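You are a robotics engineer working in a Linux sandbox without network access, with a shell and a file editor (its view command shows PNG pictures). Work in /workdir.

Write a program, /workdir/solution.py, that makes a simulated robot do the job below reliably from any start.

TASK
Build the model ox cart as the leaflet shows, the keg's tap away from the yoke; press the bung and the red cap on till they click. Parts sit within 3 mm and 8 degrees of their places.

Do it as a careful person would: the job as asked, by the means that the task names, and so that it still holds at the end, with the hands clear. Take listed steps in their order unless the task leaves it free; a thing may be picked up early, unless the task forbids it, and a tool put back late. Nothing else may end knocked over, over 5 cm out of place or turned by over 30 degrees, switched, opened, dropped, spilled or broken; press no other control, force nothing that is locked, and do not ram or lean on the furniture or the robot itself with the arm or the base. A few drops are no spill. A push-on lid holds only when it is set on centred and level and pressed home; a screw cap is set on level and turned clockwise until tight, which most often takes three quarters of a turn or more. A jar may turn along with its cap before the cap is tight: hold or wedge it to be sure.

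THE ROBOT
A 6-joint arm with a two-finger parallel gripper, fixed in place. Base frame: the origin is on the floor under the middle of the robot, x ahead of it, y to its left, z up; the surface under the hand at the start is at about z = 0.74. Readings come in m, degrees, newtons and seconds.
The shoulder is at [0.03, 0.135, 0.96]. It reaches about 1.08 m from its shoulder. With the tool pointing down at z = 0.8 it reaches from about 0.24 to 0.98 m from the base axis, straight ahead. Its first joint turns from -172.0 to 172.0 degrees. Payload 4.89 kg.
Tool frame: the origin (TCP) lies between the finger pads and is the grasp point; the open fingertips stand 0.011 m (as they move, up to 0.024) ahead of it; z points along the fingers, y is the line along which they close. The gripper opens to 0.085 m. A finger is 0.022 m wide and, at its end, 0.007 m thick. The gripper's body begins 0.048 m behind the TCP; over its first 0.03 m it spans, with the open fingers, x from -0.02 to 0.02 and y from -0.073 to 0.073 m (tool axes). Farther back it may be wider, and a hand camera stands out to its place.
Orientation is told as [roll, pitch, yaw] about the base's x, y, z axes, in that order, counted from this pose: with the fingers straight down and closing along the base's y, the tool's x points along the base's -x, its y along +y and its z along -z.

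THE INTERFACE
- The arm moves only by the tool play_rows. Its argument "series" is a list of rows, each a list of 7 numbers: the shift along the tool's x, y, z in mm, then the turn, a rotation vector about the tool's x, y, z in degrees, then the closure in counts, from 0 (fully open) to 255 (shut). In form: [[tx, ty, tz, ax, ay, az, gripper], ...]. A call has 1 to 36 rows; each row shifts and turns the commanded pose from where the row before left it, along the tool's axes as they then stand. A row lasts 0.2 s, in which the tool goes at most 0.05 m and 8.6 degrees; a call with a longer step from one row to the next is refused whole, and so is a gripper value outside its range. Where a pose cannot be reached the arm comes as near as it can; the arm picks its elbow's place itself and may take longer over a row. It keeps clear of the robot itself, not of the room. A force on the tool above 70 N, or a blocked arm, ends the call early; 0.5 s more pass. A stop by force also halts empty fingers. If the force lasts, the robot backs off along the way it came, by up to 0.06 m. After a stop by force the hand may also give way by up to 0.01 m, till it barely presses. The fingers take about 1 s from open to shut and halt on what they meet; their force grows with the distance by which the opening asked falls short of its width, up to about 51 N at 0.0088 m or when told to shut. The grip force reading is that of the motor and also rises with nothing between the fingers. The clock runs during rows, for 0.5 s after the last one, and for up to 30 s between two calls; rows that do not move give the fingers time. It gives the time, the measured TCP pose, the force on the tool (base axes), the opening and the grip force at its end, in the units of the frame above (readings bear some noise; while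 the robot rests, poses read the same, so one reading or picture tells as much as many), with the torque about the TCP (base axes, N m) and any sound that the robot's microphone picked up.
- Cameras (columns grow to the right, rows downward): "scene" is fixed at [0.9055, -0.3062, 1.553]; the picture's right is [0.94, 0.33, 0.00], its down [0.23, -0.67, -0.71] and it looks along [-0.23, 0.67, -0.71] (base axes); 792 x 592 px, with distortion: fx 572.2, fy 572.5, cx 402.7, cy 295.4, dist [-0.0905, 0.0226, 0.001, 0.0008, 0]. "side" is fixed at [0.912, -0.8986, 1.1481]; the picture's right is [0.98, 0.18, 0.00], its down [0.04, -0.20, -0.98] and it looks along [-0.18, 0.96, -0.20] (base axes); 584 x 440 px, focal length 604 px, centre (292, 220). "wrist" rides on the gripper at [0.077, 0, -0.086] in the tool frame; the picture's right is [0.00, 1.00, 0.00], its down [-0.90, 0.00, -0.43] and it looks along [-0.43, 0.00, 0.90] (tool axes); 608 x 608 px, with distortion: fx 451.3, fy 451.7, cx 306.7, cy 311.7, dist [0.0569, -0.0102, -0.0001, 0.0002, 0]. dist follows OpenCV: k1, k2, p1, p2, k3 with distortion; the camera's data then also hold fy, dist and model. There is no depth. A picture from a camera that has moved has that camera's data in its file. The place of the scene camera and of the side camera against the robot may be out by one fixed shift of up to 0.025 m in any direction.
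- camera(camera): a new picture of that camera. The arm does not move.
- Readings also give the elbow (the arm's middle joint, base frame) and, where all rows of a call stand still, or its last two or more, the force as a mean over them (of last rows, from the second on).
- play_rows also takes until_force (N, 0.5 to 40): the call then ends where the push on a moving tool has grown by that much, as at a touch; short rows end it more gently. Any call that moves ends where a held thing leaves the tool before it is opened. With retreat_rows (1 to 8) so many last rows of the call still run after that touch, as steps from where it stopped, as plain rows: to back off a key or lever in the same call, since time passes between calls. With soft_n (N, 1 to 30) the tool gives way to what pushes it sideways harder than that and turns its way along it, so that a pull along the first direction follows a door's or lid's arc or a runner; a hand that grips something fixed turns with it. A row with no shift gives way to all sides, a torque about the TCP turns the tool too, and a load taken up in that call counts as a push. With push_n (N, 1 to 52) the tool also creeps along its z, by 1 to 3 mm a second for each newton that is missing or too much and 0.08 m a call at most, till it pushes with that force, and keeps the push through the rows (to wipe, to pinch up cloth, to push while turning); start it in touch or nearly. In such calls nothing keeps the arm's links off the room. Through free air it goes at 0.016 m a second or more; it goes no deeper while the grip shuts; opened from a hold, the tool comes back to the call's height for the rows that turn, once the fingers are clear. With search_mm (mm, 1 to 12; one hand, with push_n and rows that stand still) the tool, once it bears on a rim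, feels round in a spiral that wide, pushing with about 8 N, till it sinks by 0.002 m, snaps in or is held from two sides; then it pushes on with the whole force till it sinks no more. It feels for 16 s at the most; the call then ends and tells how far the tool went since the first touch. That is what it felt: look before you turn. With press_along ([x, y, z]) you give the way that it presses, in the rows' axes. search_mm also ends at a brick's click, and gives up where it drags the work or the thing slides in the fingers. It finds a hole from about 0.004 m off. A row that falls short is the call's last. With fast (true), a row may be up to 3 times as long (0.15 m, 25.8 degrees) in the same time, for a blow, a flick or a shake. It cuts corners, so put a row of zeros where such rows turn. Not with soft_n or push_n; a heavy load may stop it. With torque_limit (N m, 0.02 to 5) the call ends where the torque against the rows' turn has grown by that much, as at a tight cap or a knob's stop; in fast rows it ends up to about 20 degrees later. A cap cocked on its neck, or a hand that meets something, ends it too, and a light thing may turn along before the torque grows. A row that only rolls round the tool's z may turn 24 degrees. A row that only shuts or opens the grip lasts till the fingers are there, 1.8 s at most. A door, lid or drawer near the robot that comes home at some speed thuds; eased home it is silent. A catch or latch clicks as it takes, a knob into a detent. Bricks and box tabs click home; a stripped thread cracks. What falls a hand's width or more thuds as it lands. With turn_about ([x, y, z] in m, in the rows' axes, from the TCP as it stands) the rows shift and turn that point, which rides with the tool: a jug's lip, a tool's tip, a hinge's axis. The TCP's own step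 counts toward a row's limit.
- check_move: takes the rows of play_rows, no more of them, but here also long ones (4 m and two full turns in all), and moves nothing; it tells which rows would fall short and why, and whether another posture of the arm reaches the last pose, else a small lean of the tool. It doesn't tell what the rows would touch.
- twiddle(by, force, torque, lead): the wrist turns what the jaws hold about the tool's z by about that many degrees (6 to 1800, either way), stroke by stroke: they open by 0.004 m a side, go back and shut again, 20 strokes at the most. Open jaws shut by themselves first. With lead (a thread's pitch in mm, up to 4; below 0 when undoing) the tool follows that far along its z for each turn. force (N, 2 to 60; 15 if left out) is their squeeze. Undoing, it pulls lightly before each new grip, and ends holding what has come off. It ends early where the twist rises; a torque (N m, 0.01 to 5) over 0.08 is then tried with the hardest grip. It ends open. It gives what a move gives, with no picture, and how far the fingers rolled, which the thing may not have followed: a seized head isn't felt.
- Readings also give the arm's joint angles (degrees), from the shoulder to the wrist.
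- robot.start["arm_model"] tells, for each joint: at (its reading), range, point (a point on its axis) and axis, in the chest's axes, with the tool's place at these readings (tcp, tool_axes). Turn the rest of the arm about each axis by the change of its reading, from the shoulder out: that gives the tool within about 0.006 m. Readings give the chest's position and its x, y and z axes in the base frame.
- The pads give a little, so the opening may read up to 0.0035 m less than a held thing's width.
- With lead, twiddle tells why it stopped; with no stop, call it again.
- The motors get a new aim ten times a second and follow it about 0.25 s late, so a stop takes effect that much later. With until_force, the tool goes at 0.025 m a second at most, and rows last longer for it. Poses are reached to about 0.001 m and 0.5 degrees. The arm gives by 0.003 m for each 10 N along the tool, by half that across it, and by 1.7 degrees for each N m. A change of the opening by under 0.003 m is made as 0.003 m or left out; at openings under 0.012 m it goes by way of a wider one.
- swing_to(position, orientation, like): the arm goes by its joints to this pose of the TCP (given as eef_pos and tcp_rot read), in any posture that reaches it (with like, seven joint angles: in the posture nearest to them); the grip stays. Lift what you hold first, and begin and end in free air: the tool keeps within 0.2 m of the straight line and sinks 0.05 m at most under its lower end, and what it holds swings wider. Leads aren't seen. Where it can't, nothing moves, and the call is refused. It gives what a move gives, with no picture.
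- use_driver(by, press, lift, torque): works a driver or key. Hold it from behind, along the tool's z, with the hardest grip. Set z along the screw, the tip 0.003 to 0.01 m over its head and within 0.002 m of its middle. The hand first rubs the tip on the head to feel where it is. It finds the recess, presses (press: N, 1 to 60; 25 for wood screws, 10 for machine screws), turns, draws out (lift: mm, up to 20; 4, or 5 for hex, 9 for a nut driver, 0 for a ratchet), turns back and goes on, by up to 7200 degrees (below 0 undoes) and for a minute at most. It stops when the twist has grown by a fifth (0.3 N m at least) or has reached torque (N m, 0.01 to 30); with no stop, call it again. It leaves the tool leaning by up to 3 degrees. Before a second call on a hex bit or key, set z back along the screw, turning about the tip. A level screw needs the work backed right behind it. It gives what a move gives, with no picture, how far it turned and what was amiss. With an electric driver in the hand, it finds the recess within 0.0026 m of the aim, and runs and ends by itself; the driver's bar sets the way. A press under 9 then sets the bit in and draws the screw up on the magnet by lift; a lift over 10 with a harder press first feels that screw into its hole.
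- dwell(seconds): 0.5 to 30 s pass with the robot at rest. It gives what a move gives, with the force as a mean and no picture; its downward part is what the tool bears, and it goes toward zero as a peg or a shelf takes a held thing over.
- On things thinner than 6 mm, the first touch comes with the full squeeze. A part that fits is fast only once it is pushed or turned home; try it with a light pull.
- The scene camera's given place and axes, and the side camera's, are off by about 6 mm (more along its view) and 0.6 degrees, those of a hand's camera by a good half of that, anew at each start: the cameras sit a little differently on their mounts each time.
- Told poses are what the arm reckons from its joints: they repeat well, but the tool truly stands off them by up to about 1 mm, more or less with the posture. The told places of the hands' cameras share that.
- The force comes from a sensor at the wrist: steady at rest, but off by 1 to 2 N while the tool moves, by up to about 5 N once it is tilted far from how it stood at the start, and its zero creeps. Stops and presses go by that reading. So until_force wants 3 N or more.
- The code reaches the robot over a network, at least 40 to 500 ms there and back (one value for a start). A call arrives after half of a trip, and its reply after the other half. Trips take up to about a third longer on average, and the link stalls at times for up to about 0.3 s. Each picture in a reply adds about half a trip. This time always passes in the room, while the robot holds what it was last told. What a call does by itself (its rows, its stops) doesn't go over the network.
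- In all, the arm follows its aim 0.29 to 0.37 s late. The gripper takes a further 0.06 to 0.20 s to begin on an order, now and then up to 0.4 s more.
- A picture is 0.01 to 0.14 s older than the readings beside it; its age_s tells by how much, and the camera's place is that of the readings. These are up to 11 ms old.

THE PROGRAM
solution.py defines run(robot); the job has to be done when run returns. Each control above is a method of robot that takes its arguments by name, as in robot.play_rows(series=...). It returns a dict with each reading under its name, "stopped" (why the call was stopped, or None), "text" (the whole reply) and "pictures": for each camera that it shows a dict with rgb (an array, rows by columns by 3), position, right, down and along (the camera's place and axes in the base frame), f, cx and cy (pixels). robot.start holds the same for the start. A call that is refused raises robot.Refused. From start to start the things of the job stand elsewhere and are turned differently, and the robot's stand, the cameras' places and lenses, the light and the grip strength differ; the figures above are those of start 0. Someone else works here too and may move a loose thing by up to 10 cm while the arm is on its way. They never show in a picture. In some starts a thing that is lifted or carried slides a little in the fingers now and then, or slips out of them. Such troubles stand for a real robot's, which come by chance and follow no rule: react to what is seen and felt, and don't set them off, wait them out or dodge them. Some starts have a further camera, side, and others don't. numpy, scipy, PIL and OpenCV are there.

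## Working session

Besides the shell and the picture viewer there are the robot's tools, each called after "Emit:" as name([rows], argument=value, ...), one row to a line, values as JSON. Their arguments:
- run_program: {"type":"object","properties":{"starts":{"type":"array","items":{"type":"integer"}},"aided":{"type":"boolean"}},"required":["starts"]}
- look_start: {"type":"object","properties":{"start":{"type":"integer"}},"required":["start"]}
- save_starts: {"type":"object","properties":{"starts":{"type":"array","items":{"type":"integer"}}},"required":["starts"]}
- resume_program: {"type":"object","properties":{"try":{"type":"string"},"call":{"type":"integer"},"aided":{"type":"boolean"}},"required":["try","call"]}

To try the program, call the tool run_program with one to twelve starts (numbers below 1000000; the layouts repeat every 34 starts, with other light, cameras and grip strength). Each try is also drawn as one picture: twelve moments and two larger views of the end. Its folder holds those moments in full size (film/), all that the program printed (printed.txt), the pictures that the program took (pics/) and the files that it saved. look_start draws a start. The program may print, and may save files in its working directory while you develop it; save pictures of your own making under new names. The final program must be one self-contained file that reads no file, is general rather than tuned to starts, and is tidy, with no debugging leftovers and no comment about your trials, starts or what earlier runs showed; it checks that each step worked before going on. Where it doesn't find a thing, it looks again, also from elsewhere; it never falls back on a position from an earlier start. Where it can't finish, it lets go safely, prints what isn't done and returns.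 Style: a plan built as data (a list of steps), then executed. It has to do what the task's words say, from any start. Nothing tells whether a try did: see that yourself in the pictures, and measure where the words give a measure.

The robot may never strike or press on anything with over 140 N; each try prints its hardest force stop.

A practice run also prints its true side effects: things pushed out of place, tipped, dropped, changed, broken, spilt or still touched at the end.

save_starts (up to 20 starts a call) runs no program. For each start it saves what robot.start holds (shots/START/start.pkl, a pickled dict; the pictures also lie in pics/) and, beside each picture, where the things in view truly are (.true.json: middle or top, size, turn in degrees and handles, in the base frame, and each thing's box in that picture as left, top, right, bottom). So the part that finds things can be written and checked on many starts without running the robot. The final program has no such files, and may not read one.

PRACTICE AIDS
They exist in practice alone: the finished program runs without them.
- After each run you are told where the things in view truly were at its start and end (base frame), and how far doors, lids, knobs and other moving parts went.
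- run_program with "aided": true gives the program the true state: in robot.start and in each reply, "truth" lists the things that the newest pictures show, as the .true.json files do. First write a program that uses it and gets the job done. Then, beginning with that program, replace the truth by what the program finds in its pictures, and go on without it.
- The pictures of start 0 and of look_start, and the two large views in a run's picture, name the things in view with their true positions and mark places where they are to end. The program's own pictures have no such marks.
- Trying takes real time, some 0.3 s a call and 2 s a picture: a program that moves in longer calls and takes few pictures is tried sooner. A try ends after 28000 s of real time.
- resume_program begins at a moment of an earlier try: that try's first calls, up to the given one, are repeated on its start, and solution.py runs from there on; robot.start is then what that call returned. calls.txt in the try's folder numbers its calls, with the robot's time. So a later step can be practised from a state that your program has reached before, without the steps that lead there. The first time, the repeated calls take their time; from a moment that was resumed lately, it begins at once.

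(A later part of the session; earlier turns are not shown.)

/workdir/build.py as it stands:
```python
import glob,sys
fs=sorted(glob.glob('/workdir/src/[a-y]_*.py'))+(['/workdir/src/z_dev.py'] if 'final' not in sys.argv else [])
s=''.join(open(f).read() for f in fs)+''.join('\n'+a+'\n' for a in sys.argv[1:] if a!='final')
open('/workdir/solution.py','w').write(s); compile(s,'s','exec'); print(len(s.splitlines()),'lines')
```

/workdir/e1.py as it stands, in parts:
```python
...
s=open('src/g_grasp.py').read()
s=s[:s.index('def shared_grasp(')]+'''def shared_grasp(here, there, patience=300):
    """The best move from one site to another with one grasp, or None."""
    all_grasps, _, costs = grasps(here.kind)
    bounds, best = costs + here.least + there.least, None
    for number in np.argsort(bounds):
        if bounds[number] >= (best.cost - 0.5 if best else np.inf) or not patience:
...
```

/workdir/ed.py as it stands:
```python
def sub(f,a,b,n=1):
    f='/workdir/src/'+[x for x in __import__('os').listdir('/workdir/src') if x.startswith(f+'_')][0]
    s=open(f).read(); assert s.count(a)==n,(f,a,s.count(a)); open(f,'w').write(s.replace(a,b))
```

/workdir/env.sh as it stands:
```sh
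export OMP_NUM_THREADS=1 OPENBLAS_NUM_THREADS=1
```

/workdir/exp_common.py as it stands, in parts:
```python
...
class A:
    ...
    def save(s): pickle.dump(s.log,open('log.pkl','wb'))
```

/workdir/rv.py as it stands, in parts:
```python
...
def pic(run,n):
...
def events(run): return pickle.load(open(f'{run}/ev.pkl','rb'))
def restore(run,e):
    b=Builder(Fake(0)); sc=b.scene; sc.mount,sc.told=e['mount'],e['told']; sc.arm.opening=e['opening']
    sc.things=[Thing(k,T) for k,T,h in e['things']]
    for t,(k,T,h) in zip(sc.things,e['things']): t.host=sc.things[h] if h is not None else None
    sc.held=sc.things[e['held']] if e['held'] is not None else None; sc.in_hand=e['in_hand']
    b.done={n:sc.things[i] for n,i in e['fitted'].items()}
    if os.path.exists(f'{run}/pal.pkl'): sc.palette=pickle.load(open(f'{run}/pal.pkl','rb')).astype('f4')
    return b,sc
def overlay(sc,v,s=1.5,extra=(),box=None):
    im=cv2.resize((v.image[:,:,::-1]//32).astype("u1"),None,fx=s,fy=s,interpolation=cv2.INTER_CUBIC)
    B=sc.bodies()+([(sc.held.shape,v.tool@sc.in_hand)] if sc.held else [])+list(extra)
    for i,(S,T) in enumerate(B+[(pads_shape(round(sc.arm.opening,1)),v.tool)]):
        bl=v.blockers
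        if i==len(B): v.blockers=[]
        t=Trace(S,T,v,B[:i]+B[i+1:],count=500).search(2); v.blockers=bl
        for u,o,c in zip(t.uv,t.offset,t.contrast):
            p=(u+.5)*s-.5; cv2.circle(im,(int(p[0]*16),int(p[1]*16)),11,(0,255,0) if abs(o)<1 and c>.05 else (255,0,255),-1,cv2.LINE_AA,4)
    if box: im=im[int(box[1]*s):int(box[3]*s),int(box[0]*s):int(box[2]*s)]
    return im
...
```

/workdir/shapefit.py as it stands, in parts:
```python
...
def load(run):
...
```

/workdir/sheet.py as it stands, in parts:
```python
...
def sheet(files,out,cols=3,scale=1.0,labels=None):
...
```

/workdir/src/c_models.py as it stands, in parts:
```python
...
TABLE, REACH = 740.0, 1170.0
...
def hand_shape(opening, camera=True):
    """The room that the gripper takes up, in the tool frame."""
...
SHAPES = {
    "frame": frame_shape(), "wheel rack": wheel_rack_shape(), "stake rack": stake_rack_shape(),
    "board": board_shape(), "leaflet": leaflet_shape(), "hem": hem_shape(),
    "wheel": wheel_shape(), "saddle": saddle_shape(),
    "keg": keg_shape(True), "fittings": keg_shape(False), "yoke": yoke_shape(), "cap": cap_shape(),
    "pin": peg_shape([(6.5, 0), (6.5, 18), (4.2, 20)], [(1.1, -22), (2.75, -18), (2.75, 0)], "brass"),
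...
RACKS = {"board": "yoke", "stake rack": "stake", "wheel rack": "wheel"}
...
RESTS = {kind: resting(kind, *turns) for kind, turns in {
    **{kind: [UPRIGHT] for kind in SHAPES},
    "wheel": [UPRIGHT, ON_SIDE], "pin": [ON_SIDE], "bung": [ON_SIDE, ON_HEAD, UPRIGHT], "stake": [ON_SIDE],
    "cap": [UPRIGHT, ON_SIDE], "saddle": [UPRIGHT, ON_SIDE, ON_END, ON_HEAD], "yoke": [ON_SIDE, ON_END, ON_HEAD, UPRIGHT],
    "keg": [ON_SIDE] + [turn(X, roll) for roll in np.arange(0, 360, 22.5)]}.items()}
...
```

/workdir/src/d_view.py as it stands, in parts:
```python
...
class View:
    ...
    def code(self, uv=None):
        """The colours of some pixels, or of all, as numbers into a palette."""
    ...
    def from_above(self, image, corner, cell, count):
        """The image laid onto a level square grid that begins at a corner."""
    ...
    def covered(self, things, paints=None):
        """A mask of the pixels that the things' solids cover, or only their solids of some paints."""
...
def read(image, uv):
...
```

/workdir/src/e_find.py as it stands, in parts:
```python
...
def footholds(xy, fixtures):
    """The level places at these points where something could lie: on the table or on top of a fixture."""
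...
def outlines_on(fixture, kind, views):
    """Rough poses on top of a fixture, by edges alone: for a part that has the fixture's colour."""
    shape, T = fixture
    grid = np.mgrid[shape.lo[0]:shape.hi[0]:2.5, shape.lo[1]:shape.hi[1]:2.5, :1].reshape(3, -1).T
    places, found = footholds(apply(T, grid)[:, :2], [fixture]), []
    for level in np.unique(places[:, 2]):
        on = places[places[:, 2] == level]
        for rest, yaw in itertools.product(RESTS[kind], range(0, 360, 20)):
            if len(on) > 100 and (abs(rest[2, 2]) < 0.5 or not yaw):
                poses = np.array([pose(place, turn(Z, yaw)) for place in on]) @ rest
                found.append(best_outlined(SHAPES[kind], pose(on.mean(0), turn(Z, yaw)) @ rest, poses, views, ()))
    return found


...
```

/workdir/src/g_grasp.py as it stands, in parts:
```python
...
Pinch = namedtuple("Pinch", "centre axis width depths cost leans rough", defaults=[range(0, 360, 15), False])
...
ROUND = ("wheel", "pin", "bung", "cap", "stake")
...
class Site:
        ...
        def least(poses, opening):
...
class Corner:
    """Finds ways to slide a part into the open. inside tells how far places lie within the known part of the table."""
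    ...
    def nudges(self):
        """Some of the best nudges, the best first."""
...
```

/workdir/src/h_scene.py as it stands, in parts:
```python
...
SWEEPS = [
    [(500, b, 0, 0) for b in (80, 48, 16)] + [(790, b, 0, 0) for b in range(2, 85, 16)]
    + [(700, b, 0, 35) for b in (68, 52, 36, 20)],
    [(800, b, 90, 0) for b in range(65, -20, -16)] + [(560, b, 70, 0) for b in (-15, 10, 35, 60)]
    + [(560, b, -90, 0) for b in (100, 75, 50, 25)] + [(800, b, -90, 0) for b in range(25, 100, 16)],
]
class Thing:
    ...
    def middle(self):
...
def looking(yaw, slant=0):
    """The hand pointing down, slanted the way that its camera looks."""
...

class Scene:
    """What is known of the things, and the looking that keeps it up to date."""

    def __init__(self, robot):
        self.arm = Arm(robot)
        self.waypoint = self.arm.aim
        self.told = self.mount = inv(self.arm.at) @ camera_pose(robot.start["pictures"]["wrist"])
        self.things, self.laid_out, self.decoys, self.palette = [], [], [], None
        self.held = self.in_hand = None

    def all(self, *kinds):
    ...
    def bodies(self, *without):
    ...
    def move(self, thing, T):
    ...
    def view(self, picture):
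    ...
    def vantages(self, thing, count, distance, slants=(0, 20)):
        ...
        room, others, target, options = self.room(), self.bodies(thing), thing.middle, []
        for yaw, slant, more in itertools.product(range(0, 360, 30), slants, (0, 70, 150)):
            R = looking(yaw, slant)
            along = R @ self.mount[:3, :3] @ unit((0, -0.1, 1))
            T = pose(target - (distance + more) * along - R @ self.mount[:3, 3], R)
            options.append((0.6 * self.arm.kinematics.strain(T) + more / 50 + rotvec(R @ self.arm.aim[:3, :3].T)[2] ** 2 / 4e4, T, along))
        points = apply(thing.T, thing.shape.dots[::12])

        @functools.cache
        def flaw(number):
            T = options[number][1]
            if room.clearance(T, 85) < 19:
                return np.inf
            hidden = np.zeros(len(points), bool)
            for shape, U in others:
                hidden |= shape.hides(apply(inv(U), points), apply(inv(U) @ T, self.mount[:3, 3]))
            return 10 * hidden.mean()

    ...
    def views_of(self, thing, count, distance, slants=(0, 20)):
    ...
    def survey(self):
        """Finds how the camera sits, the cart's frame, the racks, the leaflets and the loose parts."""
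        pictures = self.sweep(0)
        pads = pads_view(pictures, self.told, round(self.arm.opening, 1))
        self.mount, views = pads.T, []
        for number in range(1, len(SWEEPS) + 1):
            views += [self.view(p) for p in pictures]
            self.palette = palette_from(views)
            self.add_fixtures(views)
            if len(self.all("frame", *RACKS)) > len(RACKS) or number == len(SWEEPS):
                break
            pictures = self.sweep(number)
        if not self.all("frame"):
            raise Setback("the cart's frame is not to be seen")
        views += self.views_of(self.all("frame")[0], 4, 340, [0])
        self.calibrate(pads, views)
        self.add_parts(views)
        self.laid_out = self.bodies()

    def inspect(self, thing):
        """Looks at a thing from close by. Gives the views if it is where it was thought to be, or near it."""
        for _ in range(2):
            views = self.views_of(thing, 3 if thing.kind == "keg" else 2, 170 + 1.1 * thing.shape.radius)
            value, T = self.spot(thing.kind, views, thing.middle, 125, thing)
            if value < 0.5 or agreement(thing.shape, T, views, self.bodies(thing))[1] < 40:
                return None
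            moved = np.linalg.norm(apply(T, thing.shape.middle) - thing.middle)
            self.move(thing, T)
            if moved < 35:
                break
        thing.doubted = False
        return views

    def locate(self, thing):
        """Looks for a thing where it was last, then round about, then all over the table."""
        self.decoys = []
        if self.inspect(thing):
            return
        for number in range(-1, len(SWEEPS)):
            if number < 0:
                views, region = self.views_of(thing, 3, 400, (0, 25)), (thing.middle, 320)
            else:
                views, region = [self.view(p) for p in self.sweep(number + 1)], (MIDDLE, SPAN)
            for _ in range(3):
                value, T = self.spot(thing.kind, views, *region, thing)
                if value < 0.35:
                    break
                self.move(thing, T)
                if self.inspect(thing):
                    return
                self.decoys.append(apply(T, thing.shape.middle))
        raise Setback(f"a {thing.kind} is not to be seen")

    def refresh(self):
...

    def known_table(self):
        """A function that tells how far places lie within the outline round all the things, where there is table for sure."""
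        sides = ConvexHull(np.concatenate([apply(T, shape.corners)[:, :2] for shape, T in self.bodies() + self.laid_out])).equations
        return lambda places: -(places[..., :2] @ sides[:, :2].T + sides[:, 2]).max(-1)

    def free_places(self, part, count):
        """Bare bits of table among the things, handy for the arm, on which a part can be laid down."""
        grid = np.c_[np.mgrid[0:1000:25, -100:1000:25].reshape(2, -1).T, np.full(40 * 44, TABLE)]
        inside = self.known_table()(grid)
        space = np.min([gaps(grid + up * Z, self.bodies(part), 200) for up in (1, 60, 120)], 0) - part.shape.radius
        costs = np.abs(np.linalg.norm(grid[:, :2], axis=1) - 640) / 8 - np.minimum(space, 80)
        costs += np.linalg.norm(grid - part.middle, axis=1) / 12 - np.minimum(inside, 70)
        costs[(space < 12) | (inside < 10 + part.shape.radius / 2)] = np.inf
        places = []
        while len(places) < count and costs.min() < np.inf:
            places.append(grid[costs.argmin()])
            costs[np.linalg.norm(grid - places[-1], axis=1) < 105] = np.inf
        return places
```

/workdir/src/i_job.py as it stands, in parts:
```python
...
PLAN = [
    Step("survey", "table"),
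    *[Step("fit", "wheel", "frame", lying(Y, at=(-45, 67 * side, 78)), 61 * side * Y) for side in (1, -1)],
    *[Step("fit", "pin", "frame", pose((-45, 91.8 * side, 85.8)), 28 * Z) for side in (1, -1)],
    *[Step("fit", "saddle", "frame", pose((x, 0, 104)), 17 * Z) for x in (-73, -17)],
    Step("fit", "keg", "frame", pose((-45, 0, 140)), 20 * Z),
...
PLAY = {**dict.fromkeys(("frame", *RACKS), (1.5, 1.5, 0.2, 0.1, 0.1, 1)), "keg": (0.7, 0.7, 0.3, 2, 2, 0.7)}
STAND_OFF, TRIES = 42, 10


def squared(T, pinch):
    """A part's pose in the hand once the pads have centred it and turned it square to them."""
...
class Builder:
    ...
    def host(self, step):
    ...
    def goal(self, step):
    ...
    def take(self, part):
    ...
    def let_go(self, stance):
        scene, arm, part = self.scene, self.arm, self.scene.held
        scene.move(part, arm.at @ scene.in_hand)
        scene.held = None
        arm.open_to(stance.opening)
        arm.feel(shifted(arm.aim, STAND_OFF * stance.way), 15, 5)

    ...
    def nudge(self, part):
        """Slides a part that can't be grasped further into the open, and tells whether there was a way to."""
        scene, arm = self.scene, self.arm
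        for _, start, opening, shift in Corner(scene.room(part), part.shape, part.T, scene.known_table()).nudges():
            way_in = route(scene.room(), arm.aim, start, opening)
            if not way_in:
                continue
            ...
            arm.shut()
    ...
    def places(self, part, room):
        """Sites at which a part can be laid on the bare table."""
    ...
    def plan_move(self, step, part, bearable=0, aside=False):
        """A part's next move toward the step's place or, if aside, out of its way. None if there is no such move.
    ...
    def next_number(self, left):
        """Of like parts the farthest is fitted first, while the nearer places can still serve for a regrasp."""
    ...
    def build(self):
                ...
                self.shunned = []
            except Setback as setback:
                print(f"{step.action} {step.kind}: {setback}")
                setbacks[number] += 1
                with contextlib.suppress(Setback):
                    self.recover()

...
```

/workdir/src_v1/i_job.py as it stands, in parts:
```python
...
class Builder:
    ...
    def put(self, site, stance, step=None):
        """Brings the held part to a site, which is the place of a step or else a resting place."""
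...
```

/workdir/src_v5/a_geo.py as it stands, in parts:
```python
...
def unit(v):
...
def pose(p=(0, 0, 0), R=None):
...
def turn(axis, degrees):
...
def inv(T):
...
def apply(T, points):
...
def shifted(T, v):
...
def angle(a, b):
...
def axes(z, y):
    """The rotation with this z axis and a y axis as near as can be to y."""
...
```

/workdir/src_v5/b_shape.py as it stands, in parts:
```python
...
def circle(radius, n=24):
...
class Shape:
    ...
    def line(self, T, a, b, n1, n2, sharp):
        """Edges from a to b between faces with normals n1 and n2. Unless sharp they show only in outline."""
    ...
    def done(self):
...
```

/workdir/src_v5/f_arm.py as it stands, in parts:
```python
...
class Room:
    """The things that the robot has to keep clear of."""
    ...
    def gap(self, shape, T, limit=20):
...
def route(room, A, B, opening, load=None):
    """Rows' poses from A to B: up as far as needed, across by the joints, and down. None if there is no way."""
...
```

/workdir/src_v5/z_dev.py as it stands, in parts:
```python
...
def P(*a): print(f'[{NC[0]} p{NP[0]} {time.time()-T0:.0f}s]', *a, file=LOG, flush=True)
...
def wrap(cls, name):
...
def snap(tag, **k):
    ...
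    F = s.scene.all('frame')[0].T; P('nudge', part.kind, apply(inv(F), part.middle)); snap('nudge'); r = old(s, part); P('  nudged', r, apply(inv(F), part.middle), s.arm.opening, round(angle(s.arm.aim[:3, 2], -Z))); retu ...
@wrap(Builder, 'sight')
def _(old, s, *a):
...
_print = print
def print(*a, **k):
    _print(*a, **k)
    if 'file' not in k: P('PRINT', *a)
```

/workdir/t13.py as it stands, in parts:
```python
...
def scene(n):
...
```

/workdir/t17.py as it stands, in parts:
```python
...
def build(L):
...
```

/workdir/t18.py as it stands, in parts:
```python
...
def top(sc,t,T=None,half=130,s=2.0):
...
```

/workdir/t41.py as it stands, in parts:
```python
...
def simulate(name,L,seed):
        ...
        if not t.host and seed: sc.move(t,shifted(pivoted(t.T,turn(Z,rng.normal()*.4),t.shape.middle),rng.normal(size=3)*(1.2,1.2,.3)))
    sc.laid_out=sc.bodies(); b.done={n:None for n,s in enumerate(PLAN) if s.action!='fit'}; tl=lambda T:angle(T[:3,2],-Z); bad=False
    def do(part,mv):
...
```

```bash
cd /workdir; . ./env.sh; cat > e5.py <<'E'
from ed import sub
sub('e', '''    for level in np.unique(places[:, 2]):
        on = places[places[:, 2] == level]
        for rest, yaw in itertools.product(RESTS[kind], range(0, 360, 20)):
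            if len(on) > 100 and (abs(rest[2, 2]) < 0.5 or not yaw):
''', '''    for level in set(places[:, 2]) - {TABLE}:
        on = places[places[:, 2] == level]
        for rest, yaw in itertools.product(RESTS[kind], range(0, 360, 20)):
            if abs(rest[2, 2]) < 0.5 or not yaw:
''')
sub('h', '''        """Looks for a thing where it was last, then round about, then all over the table."""
        self.decoys = []
        if self.inspect(thing):
            return
        for number in range(-1, len(SWEEPS)):
            if number < 0:
                views, region = self.views_of(thing, 3, 400, (0, 25)), (thing.middle, 320)
''', '''        """Looks for a thing where it was last, then round about from above and from low down, then all over the table."""
        self.decoys, last = [], thing.T
        if self.inspect(thing):
            return
        thing.doubted, rounds = True, [(3, 400, (0, 25)), (5, 330, [35])]
        for number in range(len(rounds) + len(SWEEPS)):
            if number < len(rounds):
                views, region = self.views_of(thing, *rounds[number]), (thing.middle, 320)
''')
sub('h', '''                self.decoys.append(apply(T, thing.shape.middle))
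''', '''                self.decoys.append(apply(T, thing.shape.middle))
                self.move(thing, last)
''')
sub('h', '''            views = self.views_of(thing, 3 if thing.kind == "keg" else 2, 170 + 1.1 * thing.shape.radius)
''', '''            slants = (0, 20, 40) if thing.doubted else (0, 20)
            views = self.views_of(thing, 3 if thing.kind == "keg" else 2, 170 + 1.1 * thing.shape.radius, slants)
''')
sub('i', '''                scene.held = None
                scene.move(part, pose(arm.at''', '''                scene.held, part.doubted = None, True
                scene.move(part, pose(arm.at''')
sub('i', '''            except Setback as setback:
                print(f"{step.action} {step.kind}: {setback}")
                setbacks[number] += 1
                with contextlib.suppress(Setback):
''', '''            except MISHAPS as mishap:
                print(f"{step.action} {step.kind}: {mishap}")
                setbacks[number] += 1
                with contextlib.suppress(*MISHAPS):
''')
sub('i', '''STAND_OFF, TRIES = 42, 10
''', '''STAND_OFF, TRIES = 42, 10
# A step is tried again after a setback, and after a reckoning that its pictures did not allow.
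MISHAPS = (Setback, ArithmeticError, LookupError, ValueError, cv2.error)
''')
sub('z', '''    if 'file' not in k: P('PRINT', *a)''', '''    if 'file' not in k:
        P('PRINT', *a)
        import sys
        if sys.exc_info()[0] and not issubclass(sys.exc_info()[0], Setback): P(traceback.format_exc()); _print('EXC')''')
sub('z', '''@wrap(Builder, 'sight')''', '''@wrap(Builder, 'plan_move')
def _(old, s, step, part, *a, **k):
    r = old(s, step, part, *a, **k)
    if k or not r: P('plan', step.kind, part.kind, k, bool(r), part.middle.round()); snap('plan')
    return r
@wrap(Builder, 'sight')''')
E
python e5.py; python build.py; for f in runs/01[0-9]_*/log.txt runs/02*/log.txt; do grep -B30 "left the tool" $f | grep "take \|left the tool\|nudge " | grep -B1 "left the tool" | grep -v "^--" | paste - - | sed "s/  */ /g" | awk -v f=${f:5:12} '{printf "%s %s %s %s | ", f,$1,$4,$5; for(i=6;i<=NF;i++) if($i=="row") printf "row %s %s", $(i+1), $(i-6); print ""}'; done
```

```text
2287 lines
010_start12/ [227 take bung | row 23: [249
012_start24/ [154 take pin | row 9: [162
012_start3/l [184 take keg | row 7: [193
012_start7/l [76 take pin | row 5: [85
013_start17/ [539 take yoke | row 13: [549
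013_start3/l [415 take yoke | row 14: [426
013_start9/l [206 take keg | row 8: [216
013_start9/l [218 TEXT stopped | row 5: [218
016_start17/ [140 take yoke | row 7: [149
016_start17/ [161 take yoke | row 19: [190
016_start21/ [149 take bung | row 19: [158
017_start12/ [208 take bung | row 20: [216
017_start14/ [366 take cap | row 24: [384
017_start4/l [96 take pin | row 19: [105
017_start4/l [120 take pin | row 5: [129
021_start20/ [100 take pin | row 8: [110
021_start20/ [962 nudge yoke | row 2: [966
021_start20/ [974 nudge yoke | row 2: [978
021_start20/ [986 nudge yoke | row 1: [990
021_start20/ [1016 take yoke | row 3: [1026
021_start23/ [187 nudge pin | row 3: [191
021_start23/ [198 nudge pin | row 4: [203
021_start23/ [210 nudge pin | row 4: [214
021_start23/ [223 nudge pin | row 4: [227
021_start23/ [234 nudge pin | row 4: [238
021_start23/ [246 nudge pin | row 7: [251
021_start23/ [258 nudge pin | row 4: [262
021_start23/ [269 nudge pin | row 2: [272
021_start23/ [273 TEXT stopped | row 4: [273
021_start23/ [436 TEXT stopped | row 14: [436
021_start23/ [662 TEXT stopped | row 3: [662
021_start26/ [1192 nudge yoke | row 2: [1195
```

```bash
cd /workdir; cat t34.py; cat t36.py
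```

```text
# random fallen / moved poses; which have no grasp at all. Saves the cases to v/cases.pkl
from t17 import *
S=scenes(); rng=np.random.default_rng(2); cases=[]
def stage(L,kind,nth):
    b,sc=build(L); sc.mount=pose((77,0,-86),axes((-.43,0,.9),(-.9,0,-.43)))
    for number,step in enumerate(PLAN):
        if step.action!='fit': continue
        part=[t for t in sc.all(step.kind) if t not in b.done.values()][0]
        if step.kind==kind:
            if nth==0: return b,sc,step,part
            nth-=1
        part.T=b.goal(step)[0]; part.host=b.host(step); b.done[number]=part
N={'wheel':2,'pin':2,'saddle':2,'keg':1,'bung':1,'stake':6,'yoke':1,'cap':1}
if __name__=='__main__':
  for kind in N:
    for mode in ('drop','moved'):
        n=bad=0; t0=time.time()
        for name,L in S:
          for rep in range(int(sys.argv[1])):
            nth=rng.integers(N[kind]); b,sc,step,part=stage(L,kind,nth)
            if part.T[2,3]<700: continue
            room=sc.room(part); fx=[(t.shape,t.T) for t in sc.all('frame',*RACKS)]
            for _ in range(200):
                if mode=='drop':
                    c=b.goal(step)[0][:3,3]+130*np.sqrt(rng.uniform())*heading(rng.uniform(0,360)); R=RESTS[kind][rng.integers(len(RESTS[kind])) if kind=='keg' else rng.integers(len(STEADY_RESTS[kind]))]
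                    if kind=='wheel': R=RESTS[kind][0]
                else: c=part.middle+rng.uniform(30,110)*heading(rng.uniform(0,360)); R=RESTS[kind][0]
                Ts=[pose(p+0.1*Z,turn(Z,rng.uniform(0,360)))@R for p in footholds(c[None,:2],fx) if p[2]<TABLE+50]
                if Ts and room.gap(part.shape,shifted(Ts[0],2.5*Z))>1.5 and 480<np.linalg.norm(c[:2])<1080: break
            else: continue
            T=Ts[0]; n+=1
            if not feasible(room,kind,T): bad+=1; cases.append((name,kind,nth,mode,T))
        print(kind,mode,n,bad,round(time.time()-t0),flush=True)
        pickle.dump(cases,open('v/cases.pkl','wb'))
# offline: nudge the unreachable cases until a grasp exists
from t34 import *
C=pickle.load(open('v/cases.pkl','rb')); SD=dict(S); tl=lambda T:angle(T[:3,2],-Z)
def quick(room,kind,T,n=150):
    s=Site(room,kind,T); G,_,c=grasps(kind); tot=c+s.least
    for i in np.argsort(tot)[:n]:
        if not np.isfinite(tot[i]): break
        if s.stance(i,G[i].pinch.width): return True
def go(label,b,sc,part):
    msg=''; t0=time.time(); F=sc.all('frame')[0].T; p0=apply(inv(F),part.middle).round()
    sc.arm.aim=pose((600,400,1080),looking(35))
    for k in range(4):
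        P=Corner(sc.room(part),part.shape,part.T,sc.known_table()).nudges()
        p=next((p for p in P if route(sc.room(),sc.arm.aim,p.start,p.opening)),None)
        if not p: msg+=f' NONE({len(P)})'; break
        msg+=f' [{p.cost:.0f} t{tl(p.start):.0f} o{p.opening} n{sum(q.opening>0 for q in P)}/{sum(q.opening==0 for q in P)} {(p.shift@F[:3,:3])[:2].round()}]'
        part.T=shifted(part.T,p.shift-4*unit(p.shift)*(p.opening==0)); lv=footholds(part.middle[None,:2],sc.room(part).bodies)[:,2]; low=apply(part.T,part.shape.corners)[:,2].min()
        lv=lv[lv<low+4]
        if len(lv): part.T=shifted(part.T,(lv.max()-low)*Z)
        if quick(sc.room(part),part.kind,part.T,600): msg+=' OK'; break
    print(label,part.kind,p0[:2],msg,round(time.time()-t0),flush=True)
for a in sys.argv[1:]:
    if '_' in a:
        r,n=a.split(':'); run=getrun(r); e=[e for e in events(run) if e['pic']==int(n)][-1]; b,sc=restore(run,e)
        go(a,b,sc,[t for t in sc.all('pin') if t not in b.done.values()][0])
    else:
        for i in eval(a):
            name,kind,nth,mode,T=C[i]; b,sc,step,part=stage(SD[name],kind,nth); part.T,part.host=T,None; go(f'{i} {mode}',b,sc,part)
```

```bash
cd /workdir; . ./env.sh; cat > t44.py <<'E'
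# offline recovery after a drop on the way:  t44.py kind seed [every]
from t17 import *
have=pickle.load(open('v/layouts.pkl','rb')); tl=lambda T:angle(T[:3,2],-Z)
def stage(L,kind,nth):
    b,sc=build(L); sc.mount=pose((77,0,-86),axes((-.43,0,.9),(-.9,0,-.43))); b.done={n:None for n,s in enumerate(PLAN) if s.action!='fit'}
    while True:
        number=b.next_number([n for n in range(len(PLAN)) if n not in b.done]); step=PLAN[number]
        part=[t for t in sc.all(step.kind) if t not in b.done.values()][0]
        if step.kind==kind:
            if nth==0: return b,sc,step,part
            nth-=1
        part.T=b.goal(step)[0]; part.host=b.host(step); b.done[number]=part
def recover(b,sc,step,part):
    m=''; sc.arm.aim=pose((600,400,1080),looking(35))
    for k in range(8):
        mv=b.plan_move(step,part,13+4*k); tg=mv and mv.site.step
        if not mv:
            if b.plan_move(step,part,aside=True): return m+' FAIL@goal'
            P=Corner(sc.room(part),part.shape,part.T,sc.known_table()).nudges()
            p=next((p for p in P if route(sc.room(),sc.arm.aim,p.start,p.opening)),None)
            if not p: return m+f' FAIL({len(P)})'
            m+=f' [{"drag" if p.opening else "push"} t{tl(p.start):.0f} {np.linalg.norm(p.shift):.0f}]'
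            part.T=shifted(part.T,p.shift-4*unit(p.shift)*(p.opening==0)); lv=footholds(part.middle[None,:2],sc.room(part).bodies)[:,2]; low=apply(part.T,part.shape.corners)[:,2].min(); lv=lv[lv<low+4]
            if len(lv): part.T=shifted(part.T,(lv.max()-low)*Z)
            continue
        part.T=mv.put.tool@inv(mv.grasp.T); part.host=None; sc.arm.aim=shifted(mv.put.tool,STAND_OFF*mv.put.way)
        m+=f' {mv.cost:.0f}'+'r'*mv.grasp.pinch.rough+(f'({tl(mv.take.tool):.0f},{tl(mv.put.tool):.0f})' if tl(mv.take.tool)+tl(mv.put.tool)>8 else '')
        if tg is step: return m
        if tg: part.host=b.host(tg); m+='S'
    return m+' FAIL loop'
def case(n,kind,seed):
    rng=np.random.default_rng([seed,n]); b,sc,step,part=stage(have[n][1],kind,rng.integers({'wheel':2,'pin':2,'saddle':2,'stake':6}.get(kind,1)))
    room=sc.room(part); fx=[(t.shape,t.T) for t in sc.all('frame',*RACKS)]; u=(1-np.cos(np.pi*rng.uniform()))/2
    for i in range(400):
        c=part.middle+u*(b.goal(step)[0][:3,3]-part.middle)+(20+i/8)*rng.normal(size=3)
        R=RESTS[kind][0 if rng.uniform()<.6 else rng.integers(len(RESTS[kind]))]
        if kind=='yoke' and abs(R[2,1])>.5: continue
        Ts=[pose(p+0.1*Z,turn(Z,rng.uniform(0,360)))@R for p in footholds(c[None,:2],fx)][::-1]
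        if Ts and room.gap(part.shape,shifted(Ts[0],2.5*Z))>1.5 and 480<np.linalg.norm(c[:2])<1080: break
    part.T,part.host=Ts[0],None
    return b,sc,step,part
if __name__=='__main__':
    kind,seed=sys.argv[1],int(sys.argv[2]); bad=0
    L=[int(a) for a in sys.argv[3:]] or sorted(have)
    for n in L:
        b,sc,step,part=case(n,kind,seed); p=apply(inv(sc.all('frame')[0].T),part.middle).round(); up=part.T[2,:3].round(); t0=time.time()
        m=recover(b,sc,step,part); bad+='FAIL' in m
        if 'FAIL' in m or '[' in m or os.environ.get('ALL'): print(n,p,up,m,round(time.time()-t0),flush=True)
    print(kind,'bad',bad,'of',len(L))
E
ALL=1 timeout 560 python t44.py yoke 0
```

```text
0 [221. -21.  28.] [-1.  0.  0.]  13(45,45) 9(30,60) 1
1 [118.   9.  25.] [-1.  0.  0.]  [drag t20 80] 11(30,60) 9(30,60) 14
2 [ 422. -153.   27.] [-1.  0.  0.]  13(45,45) 9(30,60) 1
3 [115.  11.  25.] [-1.  0.  0.]  13(45,45) 9(30,60) 1
4 [142. -29.  25.] [-1.  0.  0.]  15(45,45) 9(30,60) 1
5 [335. -31.  40.] [0. 0. 1.]  1 0
6 [-21. 278.  28.] [-1.  0.  0.]  11(30,60) 9(30,60) 1
7 [427.  36.  29.] [-1.  0.  0.]  FAIL@goal 1
8 [145. -15.  25.] [-1.  0.  0.]  13(30,60) 9(30,60) 1
9 [247.  55.  41.] [-0.  0. -1.]  8(60,30) 9(30,60) 1
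10 [ 92. 193.  10.] [-1.  0.  0.]  5 13(45,45) 9(30,60) 2
11 [ 91. 194.  11.] [-1.  0.  0.]  13(45,45) 9(30,60) 1
12 [342. -47.  28.] [-1.  0.  0.]  13(45,45) 9(30,60) 1
13 [277. -16.  29.] [-1.  0.  0.]  13(45,45) 9(30,60) 1
14 [ 42. 165.  11.] [-1.  0.  0.]  13(45,45) 9(30,60) 1
15 [145. -83.  25.] [-1.  0.  0.]  13(45,45) 10(30,60) 1
16 [185. -12.  11.] [-1.  0.  0.]  [push t20 114] 5 13(45,45) 9(30,60) 12
17 [-291.   34.   29.] [-1.  0.  0.]  14(45,45) 9(45,45) 1
18 [125. -33.  26.] [-1.  0.  0.]  [push t58 34] FAIL(0) 8
19 [-106.  461.   29.] [-1.  0.  0.]  13(45,45) 9(30,60) 1
20 [152.   4. 115.] [-1.  0.  0.]  12(30,60) 9(30,60) 1
21 [ 307. -112.   41.] [-0.  0. -1.]  9(45,45) 9(30,60) 1
22 [319.  57.  40.] [-0.  0. -1.]  8(60,30) 9(30,60) 1
23 [276. -42.  40.] [-0.  0. -1.]  9(60,30) 11(45,45) 9(30,60) 2
24 [322.  64.  42.] [-0.  0. -1.]  7(30,60) 9(30,60) 1
25 [317.  -5.  28.] [-1.  0.  0.]  13(45,45) 9(30,60) 1
26 [144.  12.  26.] [-1.  0.  0.]  [drag t35 80] FAIL(0) 8
29 [405.  29.  28.] [-1.  0.  0.]  13(45,45) 11(30,60) 1
yoke bad 3 of 28
```

```bash
cd /workdir; for r in 013_start17 013_start3 016_start17 021_start20 021_start25 021_start26; do echo == $r; grep "take yoke\|spot yoke\|refit yoke\|PRINT.*yoke\|sits yoke" runs/$r/log.txt | grep -v "Not done" | awk '/take yoke.*, 14\)/{on=1} on' | sed 's/array(//g; s/  */ /g; s/\[ /[/g; s/ p[0-9]* [0-9]*s\]//' | cut -c1-105 | head -14; done
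```

```text
== 013_start17
== 013_start3
== 016_start17
== 021_start20
[1059 take yoke [677.78 152.19 749.28] cost 12.6 tilt 45 45 ((0, 45, 11), [0., 0., 1.]), 14) open 25 25
[1062 refit yoke True 0.8 [-0.42 0.3 -0.45 0.39 0.03 -0.05]
[1080 spot yoke 2 0.74 [50.38 -6.12 -65.59 -28.68 -101.44 -89.23]
[1084 spot yoke 2 0.72 [0.09 0.48 0.82 1.06 -0.42 -0.12]
[1084 take yoke [706.53 117.69 749.36] cost 12.3 tilt 45 45 ((0, 45, 11), [0., 0., 1.]), 14) open 25 25
[1087 refit yoke True 0.85 [0. -0.3 -0.07 -0.61 0.1 -0.09]
[1104 spot yoke 2 0.67 [34.97 -56.51 -53.01 -68.25 96.93 116.96]
[1108 spot yoke 2 0.75 [-0.04 -0.03 -0.65 0.1 -0.06 0. ]
[1108 take yoke [688.11 66.42 760.61] cost 6.6 tilt 30 60 ((0, 0, 7), [1., 0., 0.]), 20) open 31 31
[1111 refit yoke True 0.56 [-0.01 -0.19 0.04 -0.39 -0.1 -0.05]
[1129 spot yoke 2 0.57 [-0.65 -0.44 0.58 -0.04 -0.18 -0.99]
[1129 take yoke [700.06 74.29 811.91] cost 8.7 tilt 30 60 ((0, 0, 7), [1., 0., 0.]), 20) open 31 31
[1133 refit yoke True 0.93 [-0.47 -0.2 -0.37 0.23 0.12 1.14]
[1146 sits yoke True 0.91 [0.4 -0.28 -0.2 ] [0.36 1.47 0.17]
== 021_start25
== 021_start26
[1229 take yoke [525.45 257.78 748.41] cost 16.2 tilt 45 45 ((0, 45, 11), [0., 0., 1.]), 14) open 25 25
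[1232 refit yoke True 0.78 [-0.15 0.06 -0.36 -1. 0.44 0.03]
[1250 spot yoke 2 0.55 [-4.24 -7.01 -0.95 -0.02 -0.15 4. ]
[1250 take yoke [271.63 343.24 810.24] cost 8.7 tilt 30 60 ((0, 0, 7), [1., 0., 0.]), 20) open 31 31
[1254 refit yoke False 0.28 [0. 0. 0. 0. 0. 0.]
[1254 PRINT fit yoke: the yoke is not where it was
[1261 spot yoke 2 0.62 [0.29 0.07 0.77 -0.03 -0.09 -0.7 ]
[1261 take yoke [271.88 343.31 811.01] cost 8.7 tilt 30 60 ((0, 0, 7), [1., 0., 0.]), 20) open 31 31
[1265 refit yoke False 0.37 [0. 0. 0. 0. 0. 0.]
[1265 PRINT fit yoke: the yoke is not where it was
```

```bash
cd /workdir; . ./env.sh; cat > e6.py <<'E'
from ed import sub
sub('g', '''Pinch((0, 45, 11), Z, 14, (6,), 5)],''', '''Pinch((0, 45, 11), Z, 14, (6, 4), 5),
             Pinch((0, 0, 7), Z, 14, (6, 4), 5), Pinch((0, 70, 6.5), Z, 14.5, (6,), 8, rough=True)],''')
sub('g', '''                apart_ = least([shifted(tool, s * way) for s in (0, 12, 26, 42)], width + play)
                if apart_ >= 0.9:
                    tight = max(0, 1 - min(shut, apart_) / 6)
''', '''                poses = [shifted(tool, s * way) for s in (0, 12, 26, 42)]
                if self.kind not in ROUND and any(self.part.gap(hand_shape(round(width + play)), T, 2) < 0.5 for T in poses[1:]):
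                    continue
                opened = least(poses, width + play)
                if opened >= 0.9:
                    tight = max(0, 1 - min(shut, opened) / 6)
''')
sub('g', '''        if kind in ROUND and abs(T[2, 2]) < 0.97:
''', '''        self.part = kind not in ROUND and Room(None, [(SHAPES[kind], T)])
        if kind in ROUND and abs(T[2, 2]) < 0.97:
''')
sub('g', "if self.kind not in ROUND and any(self.part.gap", "if self.part and any(self.part.gap")
E
python e6.py; python build.py; ALL=1 timeout 560 python t44.py yoke 0 7 18 26 0 1 16 23; cat > t45.py <<'E'
from t44 import *
from t18 import top
ims=[]
for a in sys.argv[1:]:
    n,kind,seed=a.split(':'); b,sc,step,part=case(int(n),kind,int(seed)); half=int(os.environ.get('H',560)); s=250/half; im=top(sc,part,half=half,s=s); c=part.middle[:2]
    for p in sc.free_places(part,10): cv2.circle(im,tuple((((p[:2]-c)*(1,-1)+half)*s).astype(int)),4,(0,160,0),-1)
    ims.append(im)
sheet(ims,'v/a.png',2,1,sys.argv[1:])
E
python t45.py 7:yoke:0 23:yoke:0
```

```text
2292 lines
7 [427.  36.  29.] [-1.  0.  0.]  14(30,60) 2(30,30) 9(30,60) 2
18 [125. -33.  26.] [-1.  0.  0.]  [push t58 34] FAIL(0) 10
26 [144.  12.  26.] [-1.  0.  0.]  [drag t35 80] FAIL(0) 8
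0 [221. -21.  28.] [-1.  0.  0.]  14(45,45) 9(30,60) 1
1 [118.   9.  25.] [-1.  0.  0.]  [drag t20 80] 13(30,60) 9(30,60) 19
16 [185. -12.  11.] [-1.  0.  0.]  8 13(45,45) 9(30,60) 4
23 [276. -42.  40.] [-0.  0. -1.]  9(60,30) 11(45,45) 9(30,60) 2
yoke bad 2 of 7
```

View /workdir/v/a.png

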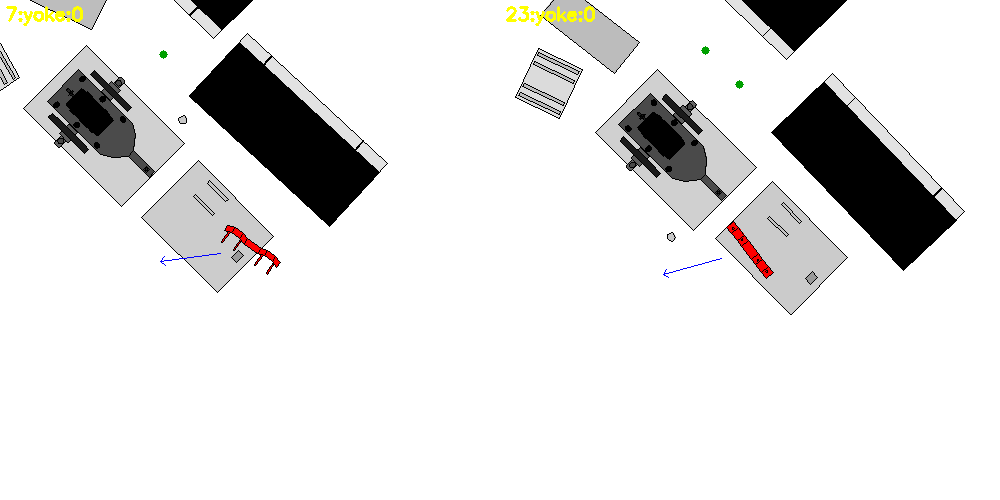

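```bash
cd /workdir; . ./env.sh; cat > t46.py <<'E'
from rv import *
have=pickle.load(open('v/layouts.pkl','rb')); ims=[]
def maps(sc,views):
    cell,count,corner=2.5,440,np.array([0,-100,TABLE])
    S=np.zeros((5,count,count),'f4'); rgb=np.zeros((count,count,3),'f4')
    for v in views:
        seen=~v.covered([*v.blockers,*sc.bodies()])
        img=np.dstack([np.log(v.image.mean(2,dtype='f4')+100),sc.palette[v.code(),0],seen]).astype('f4')
        img=cv2.GaussianBlur(img,(0,0),1.2)
        g,c,m=v.from_above(img,corner,cell,count).transpose(2,0,1)
        m=cv2.erode((m>.99).astype('f4'),np.ones((9,9)))
        a=np.clip(cv2.GaussianBlur(g,(0,0),.6)-cv2.GaussianBlur(g,(0,0),2),-.02,.02)*m
        S+=[a,a*a,m,c*m,m*0]; rgb+=v.from_above(v.image.astype('f4'),corner,cell,count)*m[...,None]/32
    B=lambda x:cv2.blur(x,(17,17))
    ncc=B(S[0]**2-S[1])/(B(np.maximum(S[2]-1,0)*S[1])+1e-6)
    return rgb/(S[2]+1e-3)[...,None],ncc,B(S[3])/(B(S[2])+.05)
for n in map(int,sys.argv[1:]):
    run='/workdir/runs/'+have[n][0]; e=[e for e in events(run) if e['tag']=='survey'][0]; b,sc=restore(run,e)
    rgb,ncc,col=maps(sc,[sc.view(pic(run,i)) for i in range(1,e['pic']+1)])
    f=lambda x:cv2.resize(np.ascontiguousarray(x[::-1]).astype('u1'),None,fx=.75,fy=.75)
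    ims+=[f(rgb[...,::-1]),f(np.dstack([np.clip(ncc,0,1)*255]*3)),f(np.dstack([np.clip(col,0,1)*255]*3))]
sheet(ims,'v/a.png',3,1,['']*len(ims))
E
python t46.py 7 19 23
```

```text
(no output)
```

View /workdir/v/a.png

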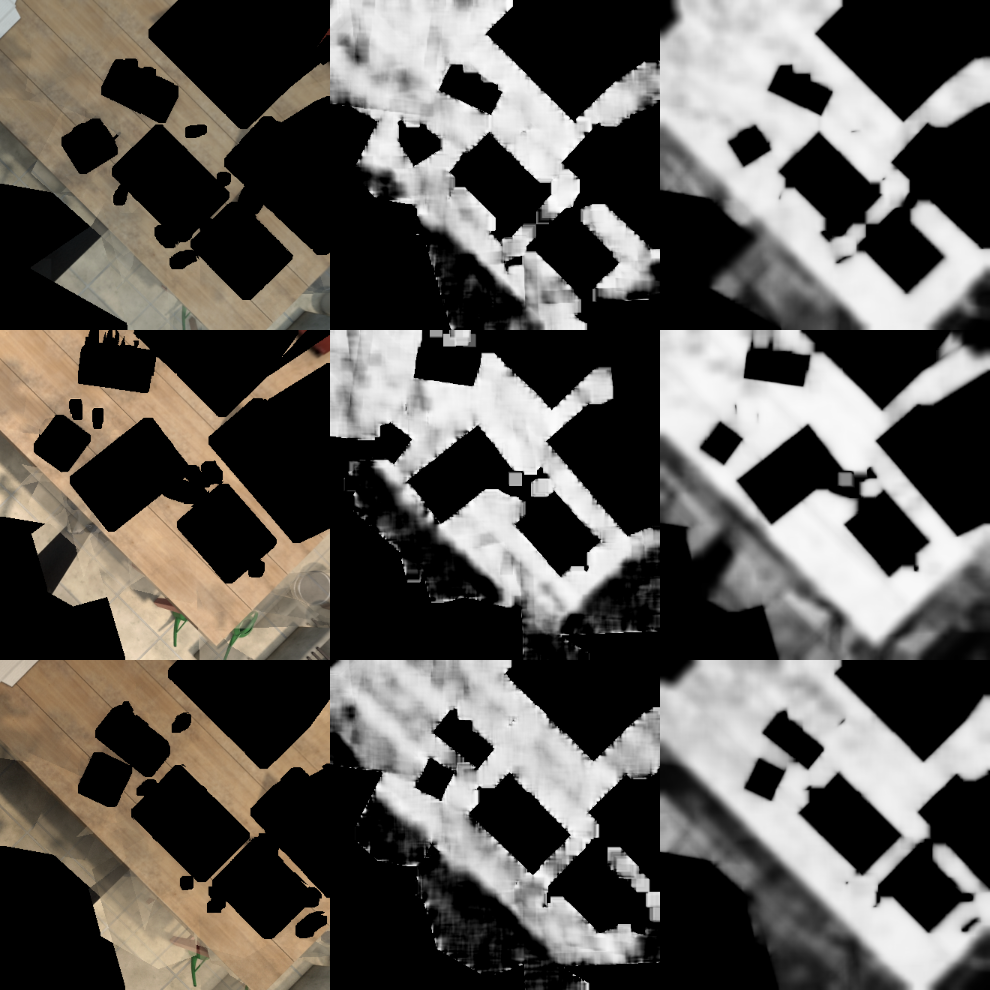

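```bash
cd /workdir; . ./env.sh; cat > e7.py <<'E'
from ed import sub
sub('h', '''class Scene:
''', '''def table_map(views, bodies, palette):
    """A function that tells how far places lie within the known part of the table.

    That is the outline round all the things and, beside it, the wood whose grain the views agree on at the table's height.
    """
    cell, count, corner = 2.5, 560, np.array([-150, -250, TABLE])
    sums = np.zeros((4, count, count), np.float32)
    for view in views:
        image = np.dstack([np.log(view.image.mean(2) + 100), palette[view.code(), 0], ~view.covered(view.blockers + bodies)])
        grey, wood, seen = cv2.split(view.from_above(cv2.GaussianBlur(np.float32(image), (0, 0), 1.2), corner, cell, count))
        grain = np.clip(cv2.GaussianBlur(grey, (0, 0), 0.6) - cv2.GaussianBlur(grey, (0, 0), 2), -0.02, 0.02)
        sums += cv2.erode(np.float32(seen > 0.99), np.ones((9, 9))) * np.array([grain, grain ** 2, wood, seen])
    grain, power, wood, seen = sums
    shared, own, wood, seen = (cv2.blur(a, (17, 17)) for a in (grain ** 2 - power, (seen - 1).clip(0) * power, wood, seen))
    known, corners = np.zeros((count, count), np.uint8), np.concatenate([apply(T, shape.corners) for shape, T in bodies])
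    cv2.fillConvexPoly(known, cv2.convexHull(np.int32((corners - corner)[:, :2] / cell)), 1)

    def depth(mask):
        return cell * cv2.distanceTransform(mask, cv2.DIST_L2, 5)

    known |= (shared > 0.5 * own + 1e-7) & (wood > 0.75 * seen) & (depth(1 - known) < 170)
    known = np.uint8(depth(np.uint8(depth(1 - known) < 35)) > 35)
    within = depth(known) - depth(1 - known)
    return lambda places: within.T[tuple(np.int32((places - corner)[..., :2] / cell).clip(0, count - 1).T)]


class Scene:
''')
sub('h', "self.things, self.laid_out, self.decoys, self.palette = [], [], [], None\n        self.held = self.in_hand = None", "self.things, self.decoys = [], []\n        self.palette = self.within_table = self.held = self.in_hand = None")
sub('h', "self.laid_out = self.bodies()", "self.within_table = table_map(views, self.bodies(), self.palette)")
s=open('src/h_scene.py').read(); a=s.index("    def known_table"); b=s.index("    def free_places"); open('src/h_scene.py','w').write(s[:a]+s[b:])
sub('h', "self.known_table()(grid)", "self.within_table(grid)")
sub('h', "Bare bits of table among the things,", "Bare bits of table,")
sub('i', "scene.known_table()", "scene.within_table")
E
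python e7.py; python build.py; cat >> rv.py <<'E'
def table_of(run):
    f=f'{run}/table.npy'; g=np.c_[np.mgrid[-150:1250:2.5,-250:1150:2.5].reshape(2,-1).T+1,np.zeros(560*560)]
    if not os.path.exists(f):
        e=[e for e in events(run) if e['tag']=='survey'][0]; b,sc=restore(run,e,False)
        np.save(f,table_map([sc.view(pic(run,i)) for i in range(1,e['pic']+1)],sc.bodies(),sc.palette)(g).reshape(560,560).astype('f2'))
    w=np.load(f).astype('f4'); return lambda p: w[tuple(np.int32((p[...,:2]-(-150,-250))/2.5).clip(0,559).T)]
E
python - <<'E'
s=open('/workdir/rv.py').read()
s=s.replace("def restore(run,e):","def restore(run,e,table=True):").replace("    return b,sc\n","    if table: sc.within_table=lambda p: table_of(run)(p)\n    return b,sc\n",1)
a=s.index("def table_of"); t=s[a:]; s=s[:a]; s=s.replace("def overlay(","@functools.cache\n"+t+"def overlay(",1); open('/workdir/rv.py','w').write(s)
for f in ('t41.py','t44.py'):
    s=open('/workdir/'+f).read()
    s=s.replace("sc.laid_out=sc.bodies(); b.done","sc.within_table=table_of('/workdir/runs/'+have[name][0]); b.done").replace("sc.known_table()","sc.within_table")
    s=s.replace("    room=sc.room(part); fx=","    sc.within_table=table_of('/workdir/runs/'+have[n][0]); room=sc.room(part); fx=").replace("480<np.linalg.norm(c[:2])<1080","np.linalg.norm(c[:2])<1080 and sc.within_table(c)>0")
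    open('/workdir/'+f,'w').write(s)
E
cat > t47.py <<'E'
from rv import *
have=pickle.load(open('v/layouts.pkl','rb')); ims=[]
for n in sorted(have):
    run='/workdir/runs/'+have[n][0]; table_of(run); w=np.load(run+'/table.npy').astype('f4').T[::-1]
    e=[e for e in events(run) if e['tag']=='survey'][0]; b,sc=restore(run,e)
    im=np.dstack([(w>0)*120+(w>40)*80]*3).astype('u1')
    for t in sc.things:
        uv=(apply(t.T,t.shape.corners)[:,:2]-(-150,-250))/2.5; uv[:,1]=560-uv[:,1]; cv2.fillConvexPoly(im,cv2.convexHull(uv.astype('i4')),(160,60,0))
    for p in sc.free_places(sc.all('pin')[0],10): cv2.circle(im,(int((p[0]+150)/2.5),int(560-(p[1]+250)/2.5)),7,(0,0,255),-1)
    cv2.line(im,(int((760+150)/2.5),int(560-250/2.5)),(int(150/2.5),int(560-(760+250)/2.5)),(0,255,0),2)
    ims.append(cv2.resize(im[:500,40:540],(165,165),interpolation=cv2.INTER_AREA))
sheet(ims,'v/a.png',6,1,[str(n) for n in sorted(have)])
E
time python t47.py
```

```text
2313 linesTraceback (most recent call last):
  File "/workdir/t47.py", line 8, in <module>
    uv=(apply(t.T,t.shape.corners)[:,:2]-(-150,-250))/2.5; uv[:,1]=560-uv[:,1]; cv2.fillConvexPoly(im,cv2.convexHull(uv.astype('i4')),(160,60,0))
                                                                                ~~~~~~~~~~~~~~~~~~^^^^^^^^^^^^^^^^^^^^^^^^^^^^^^^^^^^^^^^^^^^^^^^
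cv2.error: OpenCV(4.12.0) :-1: error: (-5:Bad argument) in function 'fillConvexPoly'
> Overload resolution failed:
>  - Layout of the output array img is incompatible with cv::Mat
>  - Expected Ptr<cv::UMat> for argument 'img'


real	0m1.406s
user	0m1.409s
sys	0m0.085s
```

View /workdir/v/a.png

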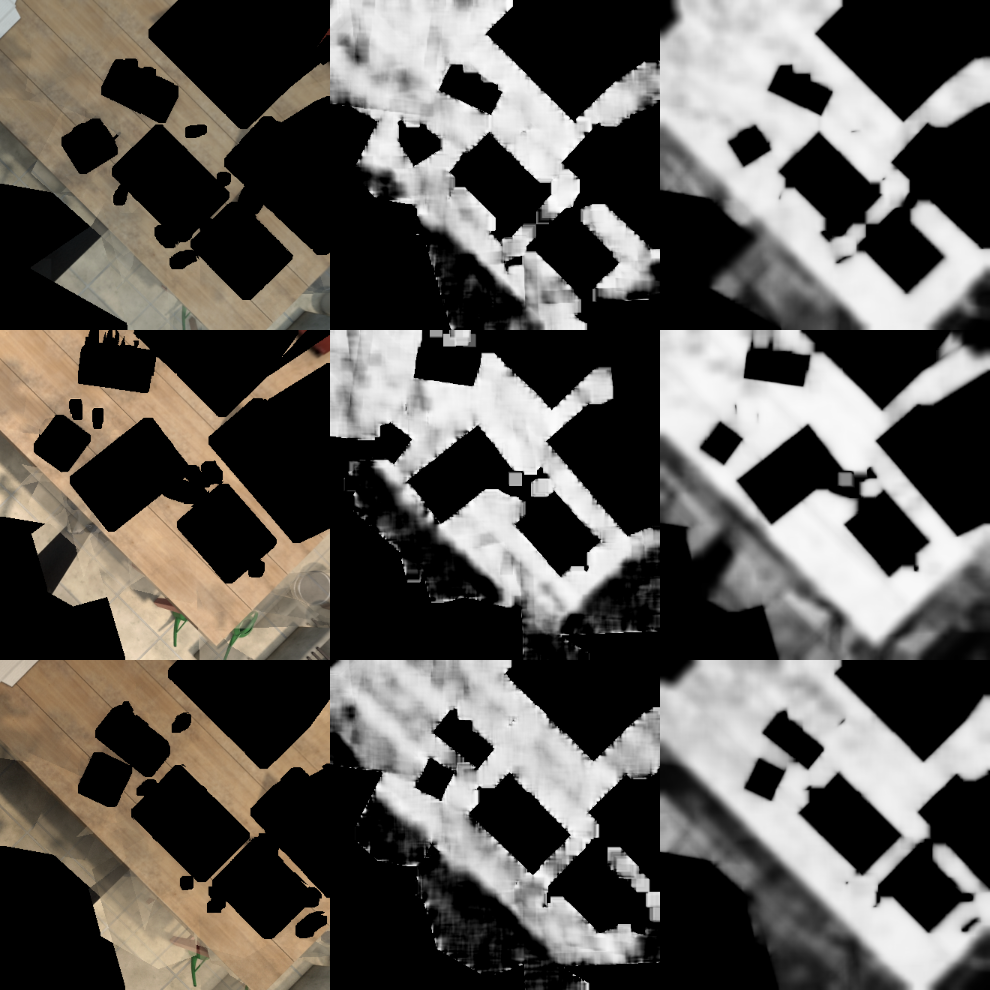

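```bash
cd /workdir; . ./env.sh; sed -i "s/\*3).astype('u1')$/*3).astype('u1').copy()/" t47.py; time python t47.py
```

```text
real	0m15.862s
user	0m17.737s
sys	0m0.751s
```

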